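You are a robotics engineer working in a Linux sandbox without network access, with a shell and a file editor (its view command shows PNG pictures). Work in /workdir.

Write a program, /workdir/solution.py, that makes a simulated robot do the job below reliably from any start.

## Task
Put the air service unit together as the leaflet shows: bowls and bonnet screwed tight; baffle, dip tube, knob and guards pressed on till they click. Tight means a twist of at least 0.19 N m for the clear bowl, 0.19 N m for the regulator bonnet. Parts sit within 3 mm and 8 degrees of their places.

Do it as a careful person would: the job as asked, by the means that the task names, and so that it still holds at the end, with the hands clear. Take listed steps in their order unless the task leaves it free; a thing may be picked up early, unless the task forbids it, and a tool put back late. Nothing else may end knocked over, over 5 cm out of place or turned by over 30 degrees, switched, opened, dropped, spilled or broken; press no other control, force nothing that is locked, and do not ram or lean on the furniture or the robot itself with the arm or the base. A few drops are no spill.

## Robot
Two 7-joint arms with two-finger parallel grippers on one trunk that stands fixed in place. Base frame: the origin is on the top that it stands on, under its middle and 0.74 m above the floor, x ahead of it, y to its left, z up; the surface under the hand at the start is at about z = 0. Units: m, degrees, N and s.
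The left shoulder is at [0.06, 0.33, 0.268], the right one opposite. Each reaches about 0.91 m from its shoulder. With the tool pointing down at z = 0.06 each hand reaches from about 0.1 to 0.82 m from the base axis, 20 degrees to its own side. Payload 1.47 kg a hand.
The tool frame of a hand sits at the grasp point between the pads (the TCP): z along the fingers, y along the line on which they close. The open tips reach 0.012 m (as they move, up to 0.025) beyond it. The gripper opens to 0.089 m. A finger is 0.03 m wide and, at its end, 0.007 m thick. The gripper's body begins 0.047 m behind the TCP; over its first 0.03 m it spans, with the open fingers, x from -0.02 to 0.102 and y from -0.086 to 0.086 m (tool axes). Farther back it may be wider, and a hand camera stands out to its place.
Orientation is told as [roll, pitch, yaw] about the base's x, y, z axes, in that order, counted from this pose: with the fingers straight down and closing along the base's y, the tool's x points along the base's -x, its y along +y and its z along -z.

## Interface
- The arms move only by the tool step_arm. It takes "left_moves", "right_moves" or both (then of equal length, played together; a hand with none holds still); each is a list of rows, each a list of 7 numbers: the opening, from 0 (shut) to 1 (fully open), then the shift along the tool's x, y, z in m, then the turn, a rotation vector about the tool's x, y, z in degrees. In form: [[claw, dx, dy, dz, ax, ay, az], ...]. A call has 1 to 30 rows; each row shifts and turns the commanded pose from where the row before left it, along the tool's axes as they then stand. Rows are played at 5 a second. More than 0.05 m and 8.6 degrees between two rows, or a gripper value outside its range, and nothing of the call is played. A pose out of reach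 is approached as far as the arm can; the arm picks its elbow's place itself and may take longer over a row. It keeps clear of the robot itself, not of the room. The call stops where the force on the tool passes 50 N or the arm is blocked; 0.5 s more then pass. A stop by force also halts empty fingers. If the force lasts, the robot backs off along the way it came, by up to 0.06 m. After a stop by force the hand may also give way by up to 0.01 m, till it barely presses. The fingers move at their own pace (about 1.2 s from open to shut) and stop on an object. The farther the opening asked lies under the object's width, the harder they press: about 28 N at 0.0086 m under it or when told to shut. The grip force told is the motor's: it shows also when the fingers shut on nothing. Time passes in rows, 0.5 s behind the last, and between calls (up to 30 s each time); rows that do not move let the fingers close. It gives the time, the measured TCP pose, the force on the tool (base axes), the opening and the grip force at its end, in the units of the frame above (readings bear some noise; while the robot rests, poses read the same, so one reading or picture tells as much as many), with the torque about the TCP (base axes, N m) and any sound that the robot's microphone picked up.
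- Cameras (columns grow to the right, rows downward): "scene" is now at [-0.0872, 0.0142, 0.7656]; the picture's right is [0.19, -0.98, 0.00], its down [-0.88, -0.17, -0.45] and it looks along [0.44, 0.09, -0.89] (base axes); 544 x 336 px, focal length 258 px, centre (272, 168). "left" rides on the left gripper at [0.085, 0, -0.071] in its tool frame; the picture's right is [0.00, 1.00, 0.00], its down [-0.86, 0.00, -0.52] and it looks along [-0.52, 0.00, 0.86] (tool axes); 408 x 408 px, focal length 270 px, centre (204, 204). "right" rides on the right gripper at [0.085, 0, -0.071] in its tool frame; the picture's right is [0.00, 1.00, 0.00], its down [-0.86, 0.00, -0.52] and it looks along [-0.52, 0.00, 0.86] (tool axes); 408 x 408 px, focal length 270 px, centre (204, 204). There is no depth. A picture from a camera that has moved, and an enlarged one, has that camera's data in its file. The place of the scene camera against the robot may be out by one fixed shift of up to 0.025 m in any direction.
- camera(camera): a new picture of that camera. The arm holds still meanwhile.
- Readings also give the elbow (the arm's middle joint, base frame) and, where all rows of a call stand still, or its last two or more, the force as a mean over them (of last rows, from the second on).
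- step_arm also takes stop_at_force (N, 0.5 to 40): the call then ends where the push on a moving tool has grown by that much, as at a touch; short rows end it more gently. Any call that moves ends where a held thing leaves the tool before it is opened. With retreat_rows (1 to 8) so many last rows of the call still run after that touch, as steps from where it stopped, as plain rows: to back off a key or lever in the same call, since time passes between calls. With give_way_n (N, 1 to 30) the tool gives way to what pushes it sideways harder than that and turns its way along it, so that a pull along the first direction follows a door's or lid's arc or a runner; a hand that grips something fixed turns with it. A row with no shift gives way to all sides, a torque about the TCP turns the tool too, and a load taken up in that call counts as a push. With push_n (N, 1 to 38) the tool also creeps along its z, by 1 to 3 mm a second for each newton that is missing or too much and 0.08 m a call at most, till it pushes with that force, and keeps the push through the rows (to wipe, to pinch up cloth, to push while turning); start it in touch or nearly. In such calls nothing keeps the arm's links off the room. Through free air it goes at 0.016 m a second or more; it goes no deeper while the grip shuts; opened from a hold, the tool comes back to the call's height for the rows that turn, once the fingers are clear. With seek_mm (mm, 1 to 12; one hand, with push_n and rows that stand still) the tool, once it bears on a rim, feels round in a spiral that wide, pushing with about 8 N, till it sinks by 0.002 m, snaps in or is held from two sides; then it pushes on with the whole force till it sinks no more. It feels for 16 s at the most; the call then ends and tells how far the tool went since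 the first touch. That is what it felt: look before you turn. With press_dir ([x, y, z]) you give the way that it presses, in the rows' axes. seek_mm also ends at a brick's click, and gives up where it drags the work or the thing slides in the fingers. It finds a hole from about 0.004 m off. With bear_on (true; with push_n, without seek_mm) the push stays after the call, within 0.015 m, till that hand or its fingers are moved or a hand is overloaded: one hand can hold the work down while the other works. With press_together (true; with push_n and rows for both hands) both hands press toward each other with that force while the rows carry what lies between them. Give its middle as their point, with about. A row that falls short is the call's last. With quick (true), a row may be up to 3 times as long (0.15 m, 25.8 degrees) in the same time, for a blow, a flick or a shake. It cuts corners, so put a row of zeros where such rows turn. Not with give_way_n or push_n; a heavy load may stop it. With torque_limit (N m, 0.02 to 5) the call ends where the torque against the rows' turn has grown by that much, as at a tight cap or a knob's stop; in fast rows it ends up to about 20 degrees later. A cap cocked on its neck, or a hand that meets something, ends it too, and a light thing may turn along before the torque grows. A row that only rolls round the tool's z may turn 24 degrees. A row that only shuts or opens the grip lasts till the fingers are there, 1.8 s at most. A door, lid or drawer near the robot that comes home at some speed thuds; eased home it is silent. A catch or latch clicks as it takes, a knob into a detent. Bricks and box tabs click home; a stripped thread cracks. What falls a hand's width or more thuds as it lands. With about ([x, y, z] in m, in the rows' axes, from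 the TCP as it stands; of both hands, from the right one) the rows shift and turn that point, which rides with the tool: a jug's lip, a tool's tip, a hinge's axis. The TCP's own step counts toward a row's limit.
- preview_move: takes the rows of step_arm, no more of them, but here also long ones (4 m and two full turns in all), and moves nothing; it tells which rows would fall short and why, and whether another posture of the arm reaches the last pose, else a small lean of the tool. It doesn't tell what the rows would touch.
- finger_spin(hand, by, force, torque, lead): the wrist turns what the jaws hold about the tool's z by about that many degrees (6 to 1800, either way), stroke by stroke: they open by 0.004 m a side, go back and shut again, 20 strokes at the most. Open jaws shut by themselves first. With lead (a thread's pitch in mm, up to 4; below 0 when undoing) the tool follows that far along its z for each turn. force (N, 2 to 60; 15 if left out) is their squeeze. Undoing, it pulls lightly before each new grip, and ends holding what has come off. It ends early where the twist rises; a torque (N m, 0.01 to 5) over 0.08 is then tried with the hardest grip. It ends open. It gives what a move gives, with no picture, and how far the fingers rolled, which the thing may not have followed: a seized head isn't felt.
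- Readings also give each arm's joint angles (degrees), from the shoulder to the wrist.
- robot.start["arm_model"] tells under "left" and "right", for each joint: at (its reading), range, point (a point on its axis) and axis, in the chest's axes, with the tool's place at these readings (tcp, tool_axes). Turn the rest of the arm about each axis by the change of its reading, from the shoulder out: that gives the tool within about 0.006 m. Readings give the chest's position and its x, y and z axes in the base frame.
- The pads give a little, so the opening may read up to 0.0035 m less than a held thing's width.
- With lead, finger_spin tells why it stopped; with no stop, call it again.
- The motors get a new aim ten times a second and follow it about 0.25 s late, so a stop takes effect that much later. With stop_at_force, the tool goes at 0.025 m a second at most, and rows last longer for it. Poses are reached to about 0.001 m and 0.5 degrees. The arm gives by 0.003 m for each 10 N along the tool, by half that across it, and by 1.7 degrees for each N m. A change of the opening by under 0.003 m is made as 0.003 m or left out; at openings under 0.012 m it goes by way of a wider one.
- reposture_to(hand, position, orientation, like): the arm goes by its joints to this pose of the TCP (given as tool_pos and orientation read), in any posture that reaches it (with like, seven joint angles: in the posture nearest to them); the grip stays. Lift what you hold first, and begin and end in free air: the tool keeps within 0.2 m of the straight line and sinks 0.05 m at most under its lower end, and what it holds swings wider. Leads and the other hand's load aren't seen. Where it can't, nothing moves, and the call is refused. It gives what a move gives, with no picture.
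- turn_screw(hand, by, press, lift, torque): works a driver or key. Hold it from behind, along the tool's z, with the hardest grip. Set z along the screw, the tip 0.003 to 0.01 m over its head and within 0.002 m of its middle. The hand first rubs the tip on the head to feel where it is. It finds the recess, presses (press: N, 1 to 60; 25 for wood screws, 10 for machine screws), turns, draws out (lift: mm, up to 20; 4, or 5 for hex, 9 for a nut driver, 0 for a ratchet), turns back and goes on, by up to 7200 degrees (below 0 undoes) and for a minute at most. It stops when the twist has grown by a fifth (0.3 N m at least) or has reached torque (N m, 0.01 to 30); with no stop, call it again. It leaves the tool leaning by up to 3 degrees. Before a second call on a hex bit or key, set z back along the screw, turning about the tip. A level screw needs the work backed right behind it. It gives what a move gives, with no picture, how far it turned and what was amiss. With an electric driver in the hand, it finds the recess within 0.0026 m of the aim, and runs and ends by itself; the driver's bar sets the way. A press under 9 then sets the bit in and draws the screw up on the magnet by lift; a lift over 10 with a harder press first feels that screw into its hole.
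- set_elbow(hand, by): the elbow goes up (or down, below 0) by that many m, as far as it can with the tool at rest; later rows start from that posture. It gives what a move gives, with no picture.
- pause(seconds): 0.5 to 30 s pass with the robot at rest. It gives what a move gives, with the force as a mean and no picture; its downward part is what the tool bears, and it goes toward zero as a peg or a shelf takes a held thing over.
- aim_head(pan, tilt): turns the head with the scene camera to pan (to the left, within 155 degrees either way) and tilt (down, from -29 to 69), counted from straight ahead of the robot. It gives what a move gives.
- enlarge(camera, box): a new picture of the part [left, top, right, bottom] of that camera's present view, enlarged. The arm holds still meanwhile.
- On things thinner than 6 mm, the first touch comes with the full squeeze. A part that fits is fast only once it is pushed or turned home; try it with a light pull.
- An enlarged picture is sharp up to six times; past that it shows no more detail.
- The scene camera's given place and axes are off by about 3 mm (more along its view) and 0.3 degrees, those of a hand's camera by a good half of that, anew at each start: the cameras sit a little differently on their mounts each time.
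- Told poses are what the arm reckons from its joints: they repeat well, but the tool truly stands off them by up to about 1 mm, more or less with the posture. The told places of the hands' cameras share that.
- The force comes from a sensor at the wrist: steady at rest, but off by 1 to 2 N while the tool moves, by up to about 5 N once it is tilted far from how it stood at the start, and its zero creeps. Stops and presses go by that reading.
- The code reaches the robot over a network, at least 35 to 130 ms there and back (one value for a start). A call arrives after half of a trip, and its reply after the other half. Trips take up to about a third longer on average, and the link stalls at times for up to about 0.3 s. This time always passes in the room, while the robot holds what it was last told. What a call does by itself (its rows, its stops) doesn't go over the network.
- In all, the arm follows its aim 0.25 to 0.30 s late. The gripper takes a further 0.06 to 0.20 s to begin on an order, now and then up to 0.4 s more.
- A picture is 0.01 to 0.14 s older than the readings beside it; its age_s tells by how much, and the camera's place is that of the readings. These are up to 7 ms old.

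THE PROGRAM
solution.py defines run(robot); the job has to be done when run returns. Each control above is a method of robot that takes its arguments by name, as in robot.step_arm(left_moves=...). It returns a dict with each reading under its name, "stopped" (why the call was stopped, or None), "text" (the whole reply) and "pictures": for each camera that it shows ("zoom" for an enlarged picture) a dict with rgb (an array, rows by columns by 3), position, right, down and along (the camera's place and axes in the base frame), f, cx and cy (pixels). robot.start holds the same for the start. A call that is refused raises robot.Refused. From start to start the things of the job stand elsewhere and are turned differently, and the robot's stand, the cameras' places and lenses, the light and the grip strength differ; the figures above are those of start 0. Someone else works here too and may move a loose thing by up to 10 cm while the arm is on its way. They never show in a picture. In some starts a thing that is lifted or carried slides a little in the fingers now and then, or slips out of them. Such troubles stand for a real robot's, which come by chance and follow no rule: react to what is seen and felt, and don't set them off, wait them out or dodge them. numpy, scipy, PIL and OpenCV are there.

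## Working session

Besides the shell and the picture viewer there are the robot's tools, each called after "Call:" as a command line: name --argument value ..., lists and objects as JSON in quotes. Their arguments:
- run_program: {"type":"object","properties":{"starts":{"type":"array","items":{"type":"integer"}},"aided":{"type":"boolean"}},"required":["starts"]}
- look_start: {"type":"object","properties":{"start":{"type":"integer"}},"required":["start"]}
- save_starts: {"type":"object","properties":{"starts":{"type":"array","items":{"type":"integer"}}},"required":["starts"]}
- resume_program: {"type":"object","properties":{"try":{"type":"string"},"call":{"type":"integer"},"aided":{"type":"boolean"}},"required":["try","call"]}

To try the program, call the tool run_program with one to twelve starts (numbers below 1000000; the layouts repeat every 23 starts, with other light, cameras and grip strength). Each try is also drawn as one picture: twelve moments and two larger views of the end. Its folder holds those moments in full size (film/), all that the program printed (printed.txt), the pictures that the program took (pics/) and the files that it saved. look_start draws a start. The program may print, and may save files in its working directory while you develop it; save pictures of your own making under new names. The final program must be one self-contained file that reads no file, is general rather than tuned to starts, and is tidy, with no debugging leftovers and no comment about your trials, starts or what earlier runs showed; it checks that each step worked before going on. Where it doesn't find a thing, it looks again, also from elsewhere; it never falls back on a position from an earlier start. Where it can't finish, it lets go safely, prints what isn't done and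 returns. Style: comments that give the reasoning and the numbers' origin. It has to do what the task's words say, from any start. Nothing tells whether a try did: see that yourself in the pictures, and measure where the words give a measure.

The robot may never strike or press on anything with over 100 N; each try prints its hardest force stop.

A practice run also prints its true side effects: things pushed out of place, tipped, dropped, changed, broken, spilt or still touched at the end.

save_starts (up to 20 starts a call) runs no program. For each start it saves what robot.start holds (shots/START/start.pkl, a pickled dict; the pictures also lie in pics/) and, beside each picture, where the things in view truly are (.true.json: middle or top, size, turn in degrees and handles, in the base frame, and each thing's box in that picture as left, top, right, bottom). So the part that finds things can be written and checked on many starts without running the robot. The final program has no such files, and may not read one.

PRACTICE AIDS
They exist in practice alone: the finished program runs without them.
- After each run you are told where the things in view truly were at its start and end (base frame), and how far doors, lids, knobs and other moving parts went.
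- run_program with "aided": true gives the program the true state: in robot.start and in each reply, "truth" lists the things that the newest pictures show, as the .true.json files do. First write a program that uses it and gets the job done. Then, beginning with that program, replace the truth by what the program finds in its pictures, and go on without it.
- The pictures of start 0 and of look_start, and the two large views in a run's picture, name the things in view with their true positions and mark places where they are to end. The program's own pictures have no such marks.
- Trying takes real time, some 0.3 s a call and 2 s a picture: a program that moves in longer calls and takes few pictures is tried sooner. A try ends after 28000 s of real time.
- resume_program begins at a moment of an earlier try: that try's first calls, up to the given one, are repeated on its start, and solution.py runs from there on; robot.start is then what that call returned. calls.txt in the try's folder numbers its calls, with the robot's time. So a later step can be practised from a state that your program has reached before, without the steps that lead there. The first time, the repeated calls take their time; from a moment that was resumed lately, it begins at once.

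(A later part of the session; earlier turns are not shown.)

```bash
cd /workdir && cat src/70_plan.py src/80_handling.py
```

```text
# ---------------------------------------------------------------- planning grips

MARGIN = 0.014   # the fingers come down this much wider than what they are to take
NARROW = 0.008   # or this much, in a tight spot
LEANS = range(-45, 76, 15)   # of the hand; with its camera low it can lean less
YAWS = range(0, 360, 15)
ROLLS = range(-32, 33, 8)


def cheapest(options):
    return sorted(options, key=lambda option: option.cost)


def slanted(degrees):
    """In the tool's axes, the direction that leans that far from the wrist toward the camera."""
    return np.array([math.sin(math.radians(degrees)), 0, -math.cos(math.radians(degrees))])


@dataclass
class Grip:
    """A part's foot and axis in the tool's axes, the width between the pads, and how sure it is."""
    base: np.ndarray
    axis: np.ndarray
    gap: float
    cost: float = 0.0

    def tool_at(self, base, axes):
        return base - axes @ self.base


def upright_grip(kind):
    gap = 2 * kind.shape.widest(kind.hold, kind.shape.height)
    return Grip((tip_reach(gap) + kind.hold) * Z, -Z, gap)


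@cache
def pad_places(kind, slant):
    """Grips with the part's axis at this slant, surest first. The pads have to bear on a good
    length of the widest thing between them, also when they land 1.5 mm off."""
    shape, axis, error = kind.shape, slanted(slant), 1.5 * MM
    levels = np.arange(0.5 * MM, shape.height, MM)
    radii, across = shape.radius_at(levels), np.linspace(-1, 1, 9)
    spine = levels[:, None] * axis
    section = (spine[:, None] + (radii[:, None] * across)[..., None] * slanted(slant + 90)).reshape(-1, 3)
    thickness = (radii[:, None] * np.sqrt(1 - across ** 2)).ravel()
    low, high = spine.min(0) - 0.012, spine.max(0) + 0.03
    grips = []
    for x in np.arange(low[0], high[0] - 0.016, 2 * MM):
        for z in np.arange(low[2], high[2], MM):
            half = thickness[(np.abs(section[:, 0] - x) < 0.015 + error) & (section[:, 2] < z + error)].max(initial=0)
            borne = ((radii > half - 0.3 * MM) & (np.abs(spine[:, 0] - x) < 0.015 - error)
                     & (spine[:, 2] < z - error) & (spine[:, 2] > z - 0.03))
            if borne.sum() >= min(5, (radii > half - 0.3 * MM).sum()):   # 5 mm, or all of a thin rim
                centre = spine[borne].mean(0)
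                cost = (6 / borne.sum() + abs(centre[0] - x) * 20 + norm(centre - shape.bulk * axis) * 10
                        + max(0, 0.010 - (z - centre[2])) * 40)
                grips.append(Grip(np.array([-x, 0, tip_reach(2 * half) - z]), axis, round(2 * half, 4), cost))
    return cheapest(grips)


@cache
def floor_balls(gap):
    """The gripper's balls, grown by what they are to keep off the table: 1 mm for the fingers,
    9 mm for the rest."""
    balls = gripper_balls(gap)
    balls[:, 3] += np.where(balls[:, 2] < -0.04, 0.009, 0.001)
    return balls


def lowest(gap, ups):
    """How far under the TCP the gripper needs room, if these directions of the tool point up."""
    return (floor_balls(gap)[:, 3] - ups @ floor_balls(gap)[:, :3].T).max(-1)


def comes_off(kind, grip, gap, rise):
    """Whether the hand, opened this far, can make this move (in its axes) without touching the part."""
    balls = gripper_balls(gap)
    way = balls[:, :3] + np.linspace(0, 1, 10)[:, None, None] * rise
    return (distance_to(kind.shape.solids(grip.base, grip.axis), way) - balls[:, 3]).min() > 0.3 * (gap - grip.gap)


@cache
def find_grips(kind, slant, leans, tight):
    """Grips at this slant that keep off the table at each of the hand's leans, and from which the
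    open hand can rise: the surest, at least 15 mm apart, and for a tight spot also those that
    hold the part farthest out toward each edge of the pads."""
    def free(grip):
        return all(comes_off(kind, grip, grip.gap + MARGIN, HOVER * slanted(lean)) for lean in leans)

    ups = np.array([slanted(lean) for lean in leans])
    lifts = np.array([kind.shape.lift(turn(Y, slant - lean) @ Z) for lean in leans])
    places = [grip for grip in pad_places(kind, slant) if (lifts - ups @ grip.base > lowest(grip.gap, ups)).all()]
    found = []
    for grip in places:
        if (not found or grip.cost < found[0].cost + 0.7) and all(abs((grip.base - other.base) @ grip.axis) > 0.015 for other in found):
            found += [grip] * free(grip)
    for gap in {grip.gap for grip in found} if tight else ():
        for side in (-90, -45, 135, 180, -135, 90):
            outward = sorted((grip for grip in places if grip.gap == gap), key=lambda grip: grip.cost - 400 * grip.base @ slanted(side))
            grip = next(filter(free, outward))
            found += [grip] * all(norm(grip.base - other.base) > 0.002 for other in found)
    return found


@cache
def turnings(kind, now, raising, tight):
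    """Ways to take a part that rests at the tilt `now` and put it down again, either as it lay or
    nearer to upright: (cost, lean, lean at the putting down, grip). Close over the mat the hand
    can't lean far enough to stand a small part up. Let go within two thirds of the way to its
    tipping point, the part drops into its rest by itself."""
    landings, found = {now: 0}, []
    if raising:
        tipping = {rest: kind.shape.tipping(rest) for rest in kind.rests if rest < now}
        landings = {rest + past: 2 * past / tipping[rest] + 2 * (rest > 0)
                    for rest in tipping for past in range(0, 2 * tipping[rest] // 3 + 1, 4)}
    for lean in LEANS:
        for sense in (1, -1) if now else (1,):
            ways = []
            for tilt, cost in landings.items():
                down = lean + sense * (now - tilt)
                grips = find_grips(kind, lean + sense * now, (lean, down), tight) if -50 < down < 80 else []
                ways += [(cost + (lean ** 2 + down ** 2) / 6000, down, grips)] * bool(grips)
            for cost, down, grips in sorted(ways, key=lambda way: way[0] + way[2][0].cost)[:1]:
                found += [(cost, lean, down, grip) for grip in grips]
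    return found


@dataclass
class Pick:
    """One way to take a part that lies at `end` (foot and axis): the hand, opened to `gap`, comes
    to `posture` and goes down by `rise`, while the other one waits at `stow`. If `lean_down` is
    not None, the part is to be put down again at that lean. If `sweep` is not None, the shut
    fingers come down beside the part and only push it that far."""
    cost: float
    part: Part
    end: tuple
    hand: Hand
    grip: Grip
    gap: float
    lean: float
    axes: np.ndarray
    rise: np.ndarray
    posture: np.ndarray
    stow: np.ndarray
    lean_down: float = None
    sweep: np.ndarray = None

    def position(self):
        return self.grip.tool_at(self.end[0], self.axes)


class Planner:
    """Finds how to get a part into the upright grip. One that lies, or that can't be reached from
    straight above, is first taken with a leaning hand and stood on a free spot."""

    def __init__(self, room, hands):
        self.room, self.hands = room, hands
        self.failures = []   # the picks that went wrong

    def failed(self, position, axes):
        """How many picks much like this one have gone wrong: within 30 mm and some 25 degrees."""
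        return sum(norm(position - pick.position()) < 0.03 and norm(axes - pick.axes) < 0.6 for pick in self.failures)

    def picks(self, part, base, axis, grip, lean, tight):
        """The best way for each hand to take the part in this pose, with this grip and lean. In a
        tight spot the fingers open less, and may come in slantwise or rolled round a lying part."""
        gap, solids = grip.gap + (NARROW if tight else MARGIN), self.room.solids(part)
        if abs(axis[2]) > 0.99:
            axes = np.array([leaning(lean, yaw) for yaw in YAWS])
        else:
            toward_camera = (leaning(lean, 0) @ grip.axis)[0] > 0
            facing = leaning(lean, math.degrees(math.atan2(axis[1], axis[0])) + (0 if toward_camera else 180))
            axes = np.array([turn(axis, roll) @ facing for roll in (ROLLS if tight else [0])])
        rises = np.tile(HOVER * Z, (len(axes), 1))
        if tight:
            slantwise = [HOVER * unit(Z - facing[:, 2]) for facing in axes]
            axes, rises = np.vstack([axes, axes]), np.vstack([rises, slantwise])
            fits = grip.tool_at(base, axes)[:, 2] > np.maximum(lowest(gap, axes[:, 2]), lowest(grip.gap, axes[:, 2])) - 0.5 * MM
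            free = cache(lambda rise: comes_off(part.kind, grip, gap, np.array(rise)))
            fits &= [free(tuple((rise @ facing).round(4))) for rise, facing in zip(rises, axes)]
            axes, rises = axes[fits], rises[fits]
        positions, found = grip.tool_at(base, axes), []
        for hand in self.hands if len(axes) else ():
            # It counts against a pick if something would stand between the camera and the part.
            sight = np.linspace(positions + axes @ hand.camera[0], base + axis * part.shape.height / 2, 20)
            blind = distance_to(solids, sight).min(0) < 0.008
            options = [Pick(cost + grip.cost + blind[k] + self.failed(positions[k], axes[k]), part, (base, axis), hand,
                            grip, gap, lean, axes[k], rises[k], posture, stow)
                       for cost, k, posture, stow in hand.approaches(positions, axes, gripper_balls(gap), solids, rises, tight)]
            found += cheapest(options)[:1]
        return found

    def changes(self, part, base, axis, raising, tight=False):
        """Ways to take the part from this pose and put it down elsewhere, raised or as it lay."""
        kind, ends, found = part.kind, [(base, axis)], []
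        if kind.reversible and abs(axis[2]) < 0.99:
            ends.append((base + kind.shape.height * axis, -axis))
        for base, axis in ends:
            for cost, lean, lean_down, grip in turnings(kind, round(angle(axis, Z)), raising, tight):
                for pick in self.picks(part, base, axis, grip, lean, tight):
                    pick.cost, pick.lean_down = pick.cost + cost, lean_down
                    found.append(pick)
        return cheapest(found)

    def sweeps(self, part):
        """Ways to push the part into the open. The narrow side of the shut fingers does it, since
        they can then lean away to either side with their tips still on the part's middle line."""
        solids, balls, found = self.room.solids(part), gripper_balls(0), []
        around = solids + self.hands[0].robot_solids()
        skin, middle = part.shape.surface(part.base, part.axis).reshape(-1, 3), flat(part.middle())
        for yaw in YAWS:
            way, lengths = heading(yaw), np.arange(0, 0.25, 0.02)
            space = distance_to(around, skin + lengths[:, None, None] * way, 0.05).min(1)
            open_way = np.minimum.accumulate(space) > min(space[0], 0.004) - 0.0015
            gains = open_way * ((space - space[0]) * 60 - lengths * 6)
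            if gains.max() < 0.1:
                continue
            sweep = lengths[gains.argmax()] * way
            axes = np.array([turn(way, roll) @ leaning(0, yaw + back) for roll in range(-45, 46, 15) for back in (0, 180)])
            positions = middle + (((skin - middle) @ way).min() - HALF_FINGER - 0.007) * way - tip_reach(0) * axes[:, :, 2]
            positions[:, 2] = lowest(0, axes[:, 2]) + MM
            rises = np.array([HOVER * unit(Z - facing[:, 2]) for facing in axes])
            for hand in self.hands:
                clear = np.all([hand.tool_slack(positions + share * sweep, axes, balls, solids) > 0
                                for share in np.linspace(0, 1, 12)], 0)
                ways = hand.approaches(positions[clear], axes[clear], balls, solids, rises[clear], True)
                ends = [k for _, k, _, _ in hand.approaches(positions[clear] + sweep, axes[clear], balls, solids, rises[clear], True)]
                for cost, k, posture, stow in ways:
                    position, facing, rise = positions[clear][k], axes[clear][k], rises[clear][k]
                    grip = Grip((part.base - position) @ facing, part.axis @ facing, 0)
                    found += [Pick(cost - gains.max() + self.failed(position, facing), part, (part.base, part.axis), hand,
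                                   grip, 0, 0, facing, rise, posture, stow, sweep=sweep)] * (k in ends)
        return found

    def free_spots(self, part, near, count=14):
        """Spots on the mat with room round them, near a point and spread out."""
        (front, right), (back, left) = self.room.mat
        spots = self.room.place(np.mgrid[front + 0.2:back - 0.1:0.02, right + 0.1:left - 0.1:0.02, 0:1].reshape(3, -1).T)
        columns = spots[:, None] + np.array([0.005, 0.05, 0.1])[:, None] * Z
        feet = [Rod(flat(hand.chain.points[0]), hand.chain.points[1], 0.15) for hand in self.hands]
        space = distance_to(self.room.solids(part) + self.hands[0].robot_solids() + feet, columns, 0.11).min(1)
        cost = np.linalg.norm(spots - flat(near), axis=1) * 3 + (0.11 - space) * 25 + 99 * (space < part.shape.radius + 0.02)
        chosen = []
        for k in np.argsort(cost):
            if len(chosen) < count and cost[k] < 99 and all(norm(spots[k] - spots[other]) > 0.07 for other in chosen):
                chosen.append(k)
        return spots[chosen], cost[chosen]

    def put_down(self, part, hand, grip, lean, near, hover=HOVER):
        """Ways to put the part down at this lean so that it can be taken further from there, best
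        first: the tool's position, axes and posture `hover` above the spot."""
        spots, costs = self.free_spots(part, near)
        axes = np.array([leaning(lean, yaw) for yaw in YAWS[::2]] * len(spots))
        spots, costs = (np.repeat(values, len(YAWS[::2]), 0) for values in (spots, costs))
        directions = axes @ grip.axis
        bases = spots + part.shape.lift(directions[0]) * Z - directions * [1, 1, 0] * part.shape.height / 2
        positions = bases - axes @ grip.base
        held = part.shape.surface(grip.base, grip.axis, 10).reshape(-1, 3)
        balls = np.vstack([gripper_balls(grip.gap + MARGIN), np.hstack([held, np.full((len(held), 1), 0.012)])])
        ways = hand.approaches(positions, axes, balls, self.room.solids(part), hover * Z)
        ways.sort(key=lambda way: way[0] + costs[way[1]])
        onward, found = {}, {}
        for cost, k, posture, _ in ways:
            pose = (*spots[k], *directions[k].round(2))
            # Onward picks are slow to find, so a few will do; a good one that leans costs about 1.
            enough = found and (len(onward) > 10 or min(found.values())[0] < cost + costs[k] + 1)
            if pose not in onward and not enough and len(onward) < 40:
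                onward[pose] = self.onward(part, *part.kind.settled(bases[k], directions[k]))
            if onward.get(pose) and k not in found:
                found[k] = cost + costs[k] + onward[pose][0].cost, k, posture
        return [(positions[k] + hover * Z, axes[k], posture) for _, k, posture in sorted(found.values())]

    def onward(self, part, base, axis):
        """The picks that bring a part in this pose nearer to the upright grip."""
        if axis[2] > 0.99:
            return cheapest(self.picks(part, base, Z, upright_grip(part.kind), 0, False))
        return self.changes(part, base, axis, True)

    def carries(self, parts, tight):
        """The untried picks that just take one of these parts to a better spot."""
        return [pick for part in parts for pick in self.changes(part, part.base, part.axis, False, tight)
                if not self.failed(pick.position(), pick.axes)]

    def candidates(self, parts):
        """Lists of picks for these like parts, from the plainest to the last resort. The more picks
        have gone wrong on a spot, the sooner the part is moved from it by other means."""
        def tried_less_than(times):
            return [part for part in parts if sum(norm(pick.end[0] - part.base) < 0.02 for pick in self.failures) < times]

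        yield [pick for part in tried_less_than(3) for pick in self.onward(part, part.base, part.axis)]
        yield self.carries(tried_less_than(5), False)
        yield self.carries(tried_less_than(2), True)
        yield [pick for part in parts for pick in self.sweeps(part)]
        yield self.carries([other for other in self.room.loose() if other not in parts
                            and any(norm(other.middle() - part.middle()) < 0.12 for part in parts)], True)
        yield [pick for part in parts for pick in self.changes(part, part.base, part.axis, False, True)]

    def plan(self, parts):
        """The best pick among these like parts."""
        for picks in self.candidates(parts):
            for pick in sorted(picks, key=lambda pick: pick.cost + (pick.lean_down is not None))[:6]:
                if pick.lean_down is None or self.put_down(pick.part, pick.hand, pick.grip, pick.lean_down, pick.end[0]):
                    return pick
        for part in parts:
            part.lose()   # it may have been misjudged
        raise Trouble(f"no way to take the {parts[0].kind.name}")


# ---------------------------------------------------------------- handling parts

SQUEEZE = 0.009   # an opening this far under a part's width gives the full grip


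class Handler(Bench):
    """Finds parts, takes them and puts them down."""

    def __init__(self, robot):
        super().__init__(robot)
        self.planner = None

    def set_up(self, kinds):
        self.find_unit()
        self.room.parts = [Part(kind) for kind in kinds]
        self.planner = Planner(self.room, self.hands)
        for hand in sorted(self.hands, key=lambda hand: hand.chain.mirror * self.room.origin[1]):
            self.calibrate(hand)
        for hand in self.hands:
            self.park(hand)

    # -- finding

    def look_down_on(self, spot, yaw):
        for hand in sorted(self.hands, key=lambda hand: norm(hand.chain.points[0] - spot)):
            offs = np.array([0, 30, -30, 60, -60, 90, -90] * 2)
            axes = np.array([leaning(lean, yaw + off) for lean, off in zip([25] * 7 + [0] * 7, offs)])
            positions = spot - axes @ (hand.camera[0] + 0.4 * hand.camera[1][:, 2])
            try:
                self.park(hand.other)
                hand.go(positions, axes, costs=np.abs(offs) / 90 + np.repeat([0, 0.3], 7), gap=FULL_GAP)
                hand.open(FULL_GAP)
                look_round(hand)
                return
            except Trouble:
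                continue

    def search(self, missing):
        """Look over the mat, from more and more places, till `missing()` lists no part."""
        for part in missing():
            if part.base is None and part.last_seen is not None:
                self.look_down_on(flat(part.last_seen), 0)
        for hand in self.hands:
            if missing():
                self.park(hand)
                hand.open(FULL_GAP)
                look_round(hand)
        spots = [(0.1, -0.38), (0.1, 0.38), (0.1, 0), (-0.15, 0), (-0.2, -0.2), (-0.2, 0.2), (-0.2, -0.47), (-0.2, 0.47)]
        for yaw in (0, 90, -90):
            for x, y in spots:
                if missing():
                    self.look_down_on(self.room.place([x, y, 0]), yaw)

    def survey(self, wanted):
        """Account for every part. One that stays hidden is given up until its turn comes: its
        neighbour may be gone by then."""
        def missing():
            return [part for part in self.room.parts if part.base is None
                    and (not part.given_up or part.kind is wanted and not self.room.at_hand(wanted))]

        self.search(missing)
        for part in missing():
            part.given_up = True
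        if not self.room.at_hand(wanted):
            raise Trouble(f"the {wanted.name} is not to be found")

    # -- taking and putting down

    def come_down(self, pick):
        """Measure the part, come halfway, measure it again and come all the way."""
        part, hand, grip, axes = pick.part, pick.hand, pick.grip, pick.axes
        for rise in (0.035, 0):
            pose = measure(hand, part) if in_sight(hand, part, part.base, part.axis) else (part.base, part.axis)
            if pose is None:
                raise Surprise
            part.base, part.axis = pose
            if abs(part.axis[2]) < 0.99:
                axes = swing(flat(axes @ grip.axis), flat(part.axis)) @ axes
            if not hand.feel(grip.tool_at(part.base, axes) + rise * unit(pick.rise), axes):
                raise Trouble(f"the hand was held up on its way to the {part.kind.name}")

    def take(self, pick):
        part, hand, grip = pick.part, pick.hand, pick.grip
        if pick.stow is not hand.other.parked:
            self.park(hand)
            hand.other.parked = pick.stow
        self.park(hand.other)
        hand.open(pick.gap)
        part.base, part.axis = pick.end
        hand.travel(pick.posture, (pick.position() + pick.rise, pick.axes))
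        if look_round(hand) or not second_look(hand, part):
            raise Surprise
        with hand.dipping(unit(pick.rise)):
            try:
                self.come_down(pick)
                if pick.sweep is not None:
                    hand.feel(hand.aim[0] + pick.sweep)
                    log("swept", part.kind.name, pick.sweep, hand.pose[0], hand.reading("force"))
                    part.base = part.base + hand.aim[0] - pick.position()
                    return part.lose()
                hand.open(grip.gap - SQUEEZE)
                log("gripped", part.kind.name, hand.gap * 1000, grip.gap * 1000, hand.reading("grip_force"), (hand.pose[0] - hand.aim[0]) * 1000, hand.reading("force"))
                if not -0.005 < hand.gap - grip.gap < 0.002:
                    raise Trouble(f"the fingers did not close on the {part.kind.name} as they should")
            except Trouble:
                part.lose()
                hand.open(pick.gap)
                raise
            position, axes = hand.pose
            part.grip, part.marks = Grip((part.base - position) @ axes * [1, 0, 1], grip.axis, grip.gap), None
            hand.part, hand.pick, part.hand = part, pick, hand
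            self.check_grip(hand)
        self.check_grip(hand)

    def check_grip(self, hand):
        """Whether the part still sits in the fingers as it was taken. One that has slid is to be put
        down as it lay and taken anew, which is surer than going by an estimate of how it sits now."""
        part = hand.part
        if in_sight(hand, part, *hand.held()):
            if part.marks is None:
                part.marks = GripMarks(hand)
            elif part.marks.moved(hand):
                hand.still(5)   # time for the fingers to close, should they be empty
                part.slid, hand.pick.lean_down = True, hand.pick.lean
                log("slid", part.kind.name)
        hand.check_hold()
        return not part.slid

    def let_go(self, hand):
        part = hand.part
        part.base, part.axis = hand.held()
        hand.open(part.grip.gap + MARGIN)
        hand.part = part.hand = None

    def put_down(self, hand):
        """Set the held part on a free spot, feeling for the mat. One that has slid may hang lower
        by up to its length, and may topple when it is let go."""
        part = hand.part
        extra = part.shape.height * part.slid
        hand.travel_to_any(self.planner.put_down(part, hand, part.grip, hand.pick.lean_down, hand.pose[0], HOVER + extra / 2))
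        if look_round(hand):
            raise Surprise
        if not self.check_grip(hand) and not extra:
            return
        position = hand.aim[0] - (HOVER + extra / 2) * Z
        with hand.dipping():
            if not hand.feel(position + (0.015 + extra) * Z) and not part.slid:
                part.slid = True
                hand.check_hold()
                raise Trouble(f"the {part.kind.name} met something before the mat")
            hand.feel(position - 0.006 * Z, step=0.002)
            log("put down", part.kind.name, (hand.pose[0] - position) * 1000, hand.reading("force"), true_in_hand(hand))
            hand.check_hold()
            self.let_go(hand)
        part.base, part.axis = part.kind.settled(part.base, part.axis)
        if part.slid:
            part.lose()

    def fetch(self, kind):
        """Get a part of this kind to hang upright from a hand; returns the hand."""
        for _ in range(10):
            hand = next((hand for hand in self.hands if hand.part), None)
            if hand and hand.pick.lean_down is None:
                return hand
            if hand:
                self.put_down(hand)
                continue
            self.survey(kind)
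            pick = self.planner.plan(self.room.at_hand(kind))
            log("plan", pick.part.kind.name, pick.hand.side, pick.cost, pick.lean, pick.lean_down, pick.grip.base * 1000, pick.grip.gap * 1000, pick.gap * 1000, pick.rise, pick.sweep, pick.posture, pick.stow)
            try:
                self.take(pick)
            except Trouble as trouble:
                self.planner.failures += [pick] * (not isinstance(trouble, Surprise))
                raise
        raise Trouble(f"the {kind.name} won't stand up")

    def take_stock(self):
        """After trouble: a hand that has lost its part opens, and the part counts as missing."""
        for hand in self.hands:
            if hand.part:
                hand.still(5)
                if not hand.holds():
                    hand.part.lose()
                    hand.open(FULL_GAP)

    def withdraw(self):
        """Put down what is still held, and take the hands clear."""
        for hand in sorted(self.hands, key=lambda hand: hand.part is None) * 3 if self.room else ():
            try:
                if hand.part:
                    hand.pick.lean_down = hand.pick.lean
                    self.put_down(hand)
                self.park(hand)
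            except Trouble:
                self.take_stock()
        for hand in self.hands:
            if hand.part:   # no free spot is to be had: it goes on whatever is under it
                with hand.dipping():
                    hand.feel(flat(hand.aim[0]))
                    self.let_go(hand)
```

```bash
cd /workdir && cat src/90_job.py src/30_edges.py
```

```text
# ---------------------------------------------------------------- the job

@dataclass
class Step:
    kind: Kind
    station: str
    seat: float      # height of the part's foot when it is home, in mm
    how: str = "set"
    rest: float = 0  # how far above its seat the hand can set it down, in mm


# The leaflet's order. The seats follow from the heights of the bosses and of the parts below. The
# poppet spring drops into a bore that is too narrow for the fingers, and the diaphragm's soft hub
# passes over the poppet's stem only when it isn't squeezed.
STEPS = [Step(RING, "filter", 66), Step(ELEMENT, "filter", 76), Step(BAFFLE, "filter", 110, "press", 2),
         Step(DIP_TUBE, "oiler", 66, "press", 1.5),
         Step(POPPET_SPRING, "regulator", 56, rest=20), Step(POPPET, "regulator", 71),
         Step(DIAPHRAGM, "regulator", 82, rest=3.5),
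         Step(MAIN_SPRING, "regulator", 87), Step(BUTTON, "regulator", 117), Step(BONNET, "regulator", 72, "screw", 6),
         Step(KNOB, "regulator", 134, "press", 2),
         Step(BOWL, "filter", 56, "screw", 6), Step(BOWL, "oiler", 56, "screw", 6),
         Step(GUARD, "filter", 56, "press", 1.5), Step(GUARD, "oiler", 56, "press", 1.5)]

PITCH = 2        # mm; the threads are three turns long
TIGHT = 0.3      # N m; half as much again as the 0.19 that is asked for
ATTEMPTS = 20    # at each step


class Fitter(Handler):
    """Puts the parts on the unit."""

    def top_of(self, station):
        """The height of the highest thing on a station."""
        centre = self.room.station(station)
        return max([STATION_SHAPES[station].height] + [part.base[2] + part.shape.height for part in self.room.parts
                                                       if part.fitted and norm(flat(part.base - centre)) < 0.02])

    def seat(self, hand, step, above=0.0):
        """Each hand goes by where it saw the stations itself, which takes out its own errors."""
        return hand.stations[step.station] + (step.seat + above) * MM * Z

    def come_over(self, hand, step):
        """Bring the hand to where it would hold the part 30 mm over all that is on its station."""
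        grip, rest = hand.part.grip if hand.part else upright_grip(step.kind), self.seat(hand, step, step.rest)
        rise = (self.top_of(step.station) - rest[2] + 0.03) * Z
        axes = np.array([leaning(0, yaw) for yaw in YAWS])
        positions = grip.tool_at(rest, axes)
        beside = [solid for solid in self.room.solids() if norm(flat(solid.centre - rest)) > 0.02 and solid.reach < 0.1 or solid.reach > 0.2]
        ways = hand.approaches(positions, axes, gripper_balls(grip.gap + 0.008), beside, rise)
        hand.travel_to_any([(positions[k] + rise, axes[k], posture) for _, k, posture, _ in ways])

    def lower(self, hand, step):
        """Lower the held part onto its station; tells whether it got down. The fits are close, so
        it often stops on a chamfer: a light push that gives way sideways takes it in."""
        position = hand.part.grip.tool_at(self.seat(hand, step, step.rest), hand.aim[1])

        def left_to_go():
            return hand.pose[0][2] - position[2] if hand.holds() else 0

        hand.feel(hand.aim[0] - 0.015 * Z)
        hand.feel(position - 0.004 * Z, step=0.002)
        log("lowered", step.kind.name, (hand.pose[0] - position) * 1000, hand.reading("force"), hand.reading("moment"))
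        before = math.inf
        while 0.0025 < left_to_go() < before - 0.001:
            before = left_to_go()
            if before > 0.015:
                hand.push(8, 3, give_way_n=2)
                hand.feel(flat(hand.aim[0]) + (position[2] - 0.004) * Z, step=0.002)
            if left_to_go() > 0.0025:
                hand.push(8, 8, give_way_n=2)
            log("eased", (hand.pose[0] - position) * 1000, hand.reading("force"), hand.reading("orientation"))
        if left_to_go() > 0.0025:
            hand.push(8, 5, seek_mm=3)
            log("sought", (hand.pose[0] - position) * 1000, hand.reading("force"), hand.reading("orientation"))
        return left_to_go() < 0.0025

    def seen_on_station(self, hand, step, above):
        """Whether the part's outline shows that far above its seat, give or take 3 mm."""
        seat, shape, boss = self.seat(hand, step, above), step.kind.shape, self.room.station("regulator")
        picture = close_up(hand, seat + shape.height / 2 * Z, 0.012 + 0.55 * shape.diagonal)
        screens = hand.fingers() + [Tube(boss, boss + RIMS["regulator"][0] * Z, 0.02, 0.008)]
        base, _, share = fit_shape([picture], shape, seat, Z, shifts([X, Y], 0.001) + shifts([Z], 0.002), screens,
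                                   widths=(10, 7, 5, 3, 2))
        log("sits", step.kind.name, (base - seat) * 1000, share, true_at(step, seat))
        keep_seat(picture, step, seat, hand)  #DEV
        return share > 0.3 and abs(base[2] - seat[2]) < 0.003

    def check_station(self, hand, step, part, above, felt):
        """Look for the part on its station, from two more sides if need be, and then on the mat.
        If it shows in neither place, what was felt decides."""
        for _ in range(3):
            if self.seen_on_station(hand, step, above):
                return
            facings = [turn(Z, yaw) @ hand.aim[1] for yaw in (120, -120, 70, -70)]
            with suppress(NoWay):
                hand.go([hand.aim[0]] * len(facings), facings, costs=(0, 0.3, 0.6, 0.6))
        seat = part.base
        part.lose()
        self.search(lambda: [part] * (part.base is None))
        if part.base is not None or not felt:
            raise Trouble(f"the {step.kind.name} did not stay on the unit")
        part.base, part.axis, part.fitted = seat, Z, True

    def place(self, step):
        """Fetch a part and leave it on its station; returns the hand and the part."""
        hand = self.fetch(step.kind)
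        part = hand.part
        self.come_over(hand, step)
        if not self.check_grip(hand):
            raise Trouble(f"the {step.kind.name} has slid in the fingers")
        save_state(self)
        with hand.dipping():
            if not self.lower(hand, step):
                part.slid, hand.pick.lean_down = True, 0
                raise Trouble(f"the {step.kind.name} does not go down")
            felt = hand.holds()
            self.let_go(hand)
        part.base, part.axis, part.fitted = self.room.station(step.station) + step.seat * MM * Z, Z, True
        hand.open(FULL_GAP)
        self.check_station(hand, step, part, step.rest if step.how != "set" else 0, felt)
        return hand, part

    def press(self, hand, step, since):
        """Press the part home with the fingertips, harder and harder till it clicks. The pads'
        friction would not do for that. A guard is reached on either side of its bowl."""
        gap = 2 * BOWL.shape.radius + 0.001 if step.kind is GUARD else 0
        home = self.seat(hand, step) + (step.kind.shape.height + tip_reach(gap)) * Z
        wide = gap and gap + MARGIN
        hand.open(wide)
        hand.feel(home + 0.008 * Z)
        hand.open(gap)
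        hand.feel(home - 0.005 * Z, step=0.002)
        log("touch", (hand.pose[0] - home) * 1000, hand.gap)
        for force in (14, 18, 22, 26, 30, 34, 38, 38):
            if not self.link.clicked(since) and -0.003 < hand.pose[0][2] - home[2] < 0.009:
                hand.push(force, 8, give_way_n=6 if gap else 3)
                log("press", force, (hand.pose[0] - home) * 1000, hand.reading("force"), hand.reading("orientation"), hand.gap)
        hand.open(wide)   # pads that rub on the bowl would wedge as they rise
        if not self.link.clicked(since):
            raise Trouble(f"the {step.kind.name} did not click")

    def spin(self, hand, degrees, **how):
        reply = self.link.call("finger_spin", hand=hand.side, by=degrees, lead=math.copysign(PITCH, degrees), force=20, **how)
        hand.aim, hand.opening = (hand.pose[0], frame(-Z, hand.pose[1][:, 0])), hand.gap
        log("spun", reply["fingers rolled"], hand.pose[0] * 1000, hand.reading("orientation"))
        return abs(reply["fingers rolled"]), "torque" in (reply["stopped"] or "")

    def screw(self, hand, step, part):
        """Turn the part down till the twist reaches TIGHT. If it does so well before the thread's
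        three turns are made, the part is cocked and is backed off."""
        grip, tight = upright_grip(step.kind), False
        hand.open(grip.gap + MARGIN)
        if not hand.feel(grip.tool_at(self.seat(hand, step, max(0, step.rest - PITCH * part.turned / 360)), hand.aim[1])):
            raise Trouble(f"the fingers can't get round the {step.kind.name}")
        for _ in range(4):
            if not tight:
                rolled, tight = self.spin(hand, 1440, torque=TIGHT)
                part.turned += rolled
        if not tight:
            raise Trouble(f"the {step.kind.name} did not take its thread")
        if part.turned < 2.4 * 360:
            self.spin(hand, -part.turned - 180, torque=2 * TIGHT)
            part.turned = 0
            hand.open(grip.gap + MARGIN)
            raise Trouble(f"the {step.kind.name} jammed in its thread")

    def fasten(self, hand, step, part, since):
        with hand.dipping():
            if step.how == "press":
                self.press(hand, step, since)
            else:
                self.screw(hand, step, part)
        hand.open(FULL_GAP)
        self.check_station(hand, step, part, 0, True)

    def complete(self, step):
        hand = part = since = None
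        for attempt in range(ATTEMPTS):
            save_state(self)
            try:
                if not (part and part.fitted):
                    since = len(self.link.sounds)
                    hand, part = self.place(step)
                if step.how != "set":
                    if attempt or norm(flat(hand.aim[0] - self.seat(hand, step))) > 0.01:
                        self.come_over(hand, step)
                    self.fasten(hand, step, part, since)
                return
            except Trouble as trouble:
                print(f"{step.kind.name}: {trouble}")
                self.take_stock()
        raise Trouble(f"gave up on the {step.kind.name}")


def run(robot):
    fitter, to_do = Fitter(robot), list(STEPS)
    try:
        fitter.set_up([step.kind for step in STEPS])
        while to_do:
            fitter.complete(to_do[0])
            to_do.pop(0)
    except Trouble as trouble:
        print(f"Stopped: {trouble}. Not done:", ", ".join(f"{step.kind.name} on the {step.station}" for step in to_do))
    else:
        print("The unit is put together.")
    finally:
        fitter.withdraw()
# ---------------------------------------------------------------- pictures and edges

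class View:
    """A camera's place and lens; `fix` is its mounting error (shift, turn) in its own axes."""

    def __init__(self, eye, axes, f, middle, size, fix):
        self.told_eye, self.told_axes, self.f = np.array(eye, float), np.array(axes, float), f
        self.middle, self.size = np.array(middle, float), np.array(size)
        self.mount(fix)

    def mount(self, fix):
        self.eye = self.told_eye + self.told_axes @ fix[:3]
        self.axes = self.told_axes @ Rotation.from_rotvec(fix[3:]).as_matrix()

    def shrunk(self, times):
        return View(self.eye, self.axes, self.f / times, self.middle / times, (self.size + times // 2) // times, np.zeros(6))

    def depth(self, points):
        return (points - self.eye) @ self.axes[:, 2]

    def pixels(self, points):
        d = (points - self.eye) @ self.axes
        return self.middle + self.f * d[..., :2] / np.maximum(d[..., 2:], 1e-3)

    def ground(self, pixels, z=0.0):
        """Where the rays through these pixels meet the level z."""
        d = (np.asarray(pixels, float) - self.middle) / self.f
        rays = np.concatenate([d, np.ones_like(d[..., :1])], -1) @ self.axes.T
        return self.eye + rays * (z - self.eye[2]) / np.minimum(rays[..., 2:], -1e-3)

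    def grain(self, point):
        """The size of a pixel at that point, in m."""
        return max(float(self.depth(point)), 0.02) / self.f

    def inside(self, pixels, border=0):
        return ((pixels > border) & (pixels < self.size - border)).all(-1)

    def normals(self, points, tangents):
        at = self.pixels(points)
        along = self.pixels(points + 1e-4 * tangents) - at
        along /= np.linalg.norm(along, axis=1, keepdims=True) + 1e-12
        return at, along[:, ::-1] * [1, -1]

    def visible(self, points, screens):
        """Which points lie in the picture with none of the solids in front of them."""
        seen = self.inside(self.pixels(points), 4) & (self.depth(points) > 0.02)
        if screens and len(points):
            rays = self.eye - points
            rays /= np.linalg.norm(rays, axis=1, keepdims=True)
            way = points[:, None] + rays[:, None] * np.linspace(0.04, 0.37, 44)[:, None] ** 2
            seen &= distance_to(screens, way, 0.002).min(1) > 0
        return seen

    def patch(self, clouds):
        """The pixels that the hulls of these clouds of points cover."""
        mask = np.zeros(self.size[::-1], np.uint8)
        for cloud in clouds:
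            cloud = cloud[self.depth(cloud) > 0.02]
            if len(cloud):
                corners = np.clip(self.pixels(cloud) - 0.5, -2e4, 2e4) * 8
                cv2.fillConvexPoly(mask, cv2.convexHull(corners.round().astype(np.int32)), 1, shift=3)
        return mask > 0

    def silhouette(self, shape, base, axis, above=0.0):
        rings = shape.surface(base, axis, 20)[shape.h[1:-1] >= above]
        return self.patch(np.concatenate([rings[:-1], rings[1:]], 1))

    def box_round(self, points):
        """The smallest enlargement box that shows these points; past six times it gains nothing."""
        at = np.clip(self.pixels(points.reshape(-1, 3)), 0, self.size)
        half = self.size * np.clip(((at.max(0) - at.min(0)) / self.size).max(), 1 / 6, 0.98) / 2
        centre = np.clip((at.max(0) + at.min(0)) / 2, half, self.size - half)
        return [int(round(c)) for c in (*(centre - half), *(centre + half))]


class Picture(View):
    def __init__(self, told):
        super().__init__(told["position"], np.array([told["right"], told["down"], told["along"]]).T,
                         told["f"], (told["cx"], told["cy"]), told["rgb"].shape[1::-1], np.zeros(6))
        self.rgb = told["rgb"]
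        self.smooth = cv2.GaussianBlur(self.rgb.astype(np.float32), (0, 0), 0.8)

    def colours(self, pixels):
        at = np.asarray(pixels - 0.5, np.float32).reshape(len(pixels), -1, 2)
        found = cv2.remap(self.smooth, at, None, cv2.INTER_LINEAR, borderMode=cv2.BORDER_REPLICATE)
        return found.reshape(*pixels.shape[:-1], 3)

    def edges(self, at, normals, width):
        """Offset along each normal to the likeliest edge within `width` pixels, and its contrast."""
        t = np.arange(-width - 1, width + 1.01, 0.5)
        line = at[:, None] + t[:, None] * normals[:, None]
        sideways = (normals[:, ::-1] * [1, -1])[:, None]
        seen = sum(self.colours(line + k * sideways) for k in (-1.5, 0, 1.5)) / 3
        slope = np.linalg.norm(seen[:, 2:] - seen[:, :-2], axis=2)
        t = t[2:-2]
        left, mid, right = slope[:, :-2], slope[:, 1:-1], slope[:, 2:]
        # Past some contrast an edge is simply there, and the nearer one wins over a brighter one.
        merit = (mid >= left) * (mid > right) * mid / (mid + 6) * np.exp(-(t / width) ** 2)
        best = (np.arange(len(at)), merit.argmax(1))
        bend = np.minimum(left[best] - 2 * mid[best] + right[best], -1e-6)
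        offset = t[best[1]] + np.clip(0.25 * (left[best] - right[best]) / bend, -0.25, 0.25)
        return offset, mid[best] * (merit[best] > 0)

    @cached_property
    def slopes(self):
        """The products of the slopes to the right and downward, summed over the colours."""
        gx, gy = (cv2.Sobel(self.smooth, cv2.CV_32F, *d, scale=1 / 8) for d in ((1, 0), (0, 1)))
        return (gx * gx).sum(2), (gx * gy).sum(2), (gy * gy).sum(2)

    @cached_property
    def edge_maps(self):
        """How much of an edge there is at each pixel, for twelve directions of its normal."""
        xx, xy, yy = self.slopes
        across = [np.sqrt(np.maximum(xx * math.cos(a) ** 2 + xy * math.sin(2 * a) + yy * math.sin(a) ** 2, 0))
                  for a in np.arange(12) * np.pi / 12]
        maps = [np.maximum(across[k] - across[k - 6], 0) for k in range(12)]
        return [cv2.GaussianBlur(cv2.dilate(m / (m + 4), np.ones((3, 3))), (0, 0), 1.2) for m in maps]

    def best_shift(self, points, tangents, reach):
        """The shift in pixels, up to `reach`, that lays these edges best on the picture's."""
        at, normals = self.normals(points, tangents)
        keep = self.inside(at, 2)
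        slots = np.round(np.arctan2(normals[:, 1], normals[:, 0]) * 12 / np.pi).astype(int) % 12
        padded = [np.pad(m, reach, constant_values=0.1) for m in self.edge_maps]
        votes = np.zeros((2 * reach + 1,) * 2, np.float32)
        for (u, v), k in zip(at[keep].astype(int), slots[keep]):
            votes += padded[k][v:v + 2 * reach + 1, u:u + 2 * reach + 1]
        v, u = np.unravel_index(votes.argmax(), votes.shape)
        return np.array([u - reach, v - reach]), votes[v, u] / max(len(at), 1)


def shifts(directions, sigma):
    return [(np.concatenate([d, np.zeros(3)]), sigma) for d in directions]


def turns(directions, degrees):
    return [(np.concatenate([np.zeros(3), d]), math.radians(degrees)) for d in directions]


def fit_edges(pictures, model, pivot, freedoms, widths=(6, 4, 3, 2, 2)):
    """Move a rigid model onto the pictures' edges.

    model(picture, shift, rotation) gives its visible edge points and tangents after it was
    turned about `pivot` and shifted; `freedoms` are the motions allowed, each with how far it is
    likely to go. Returns the shift, the rotation and the share of the edges that were found.
    """
    twists = np.array([twist * sigma for twist, sigma in freedoms])
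    amount, share = np.zeros(len(twists)), 0.0
    for width in widths:
        motion = amount @ twists
        normal, pull, hits = np.eye(len(twists)), -amount, []
        for picture in pictures:
            points, tangents = model(picture, motion[:3], Rotation.from_rotvec(motion[3:]).as_matrix())
            if len(points) < 8:
                continue
            at, normals = picture.normals(points, tangents)
            offset, contrast = picture.edges(at, normals, width)
            arms = points - pivot - motion[:3]
            slopes = np.stack([((picture.pixels(points + 1e-3 * (t[:3] + np.cross(t[3:], arms))) - at)
                                * normals).sum(1) / 1e-3 for t in twists], 1)
            weight = contrast / (contrast + 6) / (1 + (2.5 * offset / width) ** 2) ** 2
            normal += slopes.T @ (weight[:, None] * slopes)
            pull = pull + slopes.T @ (weight * offset)
            hits.append((contrast > 3) & (np.abs(offset) < 1.5))
        amount = amount + np.linalg.solve(normal, pull)
        share = float(np.concatenate(hits).mean()) if hits else 0.0
    motion = amount @ twists
    return motion[:3], Rotation.from_rotvec(motion[3:]).as_matrix(), share


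def fit_shape(pictures, shape, base, axis, freedoms, screens=(), **how):
    """The pose near (base, axis) at which a turned shape fits the pictures, and how well."""
    pivot = base + axis * shape.height / 2

    def model(picture, shift, rotation):
        points, tangents = shape.outline(pivot + shift + rotation @ (base - pivot), rotation @ axis,
                                         picture.eye, 3 * picture.grain(pivot))
        seen = picture.visible(points, screens)
        return points[seen], tangents[seen]

    shift, rotation, share = fit_edges(pictures, model, pivot, freedoms, **how)
    return pivot + shift + rotation @ (base - pivot), rotation @ axis, share


def search_shape(picture, shape, base, axis, reach):
    """Slide (and turn) a shape over the level it rests on to where its outline fits best."""
    pivot, tries = base + axis * shape.height / 2, []
    for yaw in (0,) if abs(axis[2]) > 0.99 else (0, -4, 4):
        turned = turn(Z, yaw) @ axis
        edges = shape.outline(pivot - turned * shape.height / 2, turned, picture.eye, 4 * picture.grain(pivot))
        shift, merit = picture.best_shift(*edges, int(reach / picture.grain(pivot)))
        tries.append((merit, picture.ground(picture.pixels(pivot) + shift, pivot[2]), turned))
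    _, pivot, axis = max(tries, key=lambda t: t[0])
    return pivot - axis * shape.height / 2, axis
```

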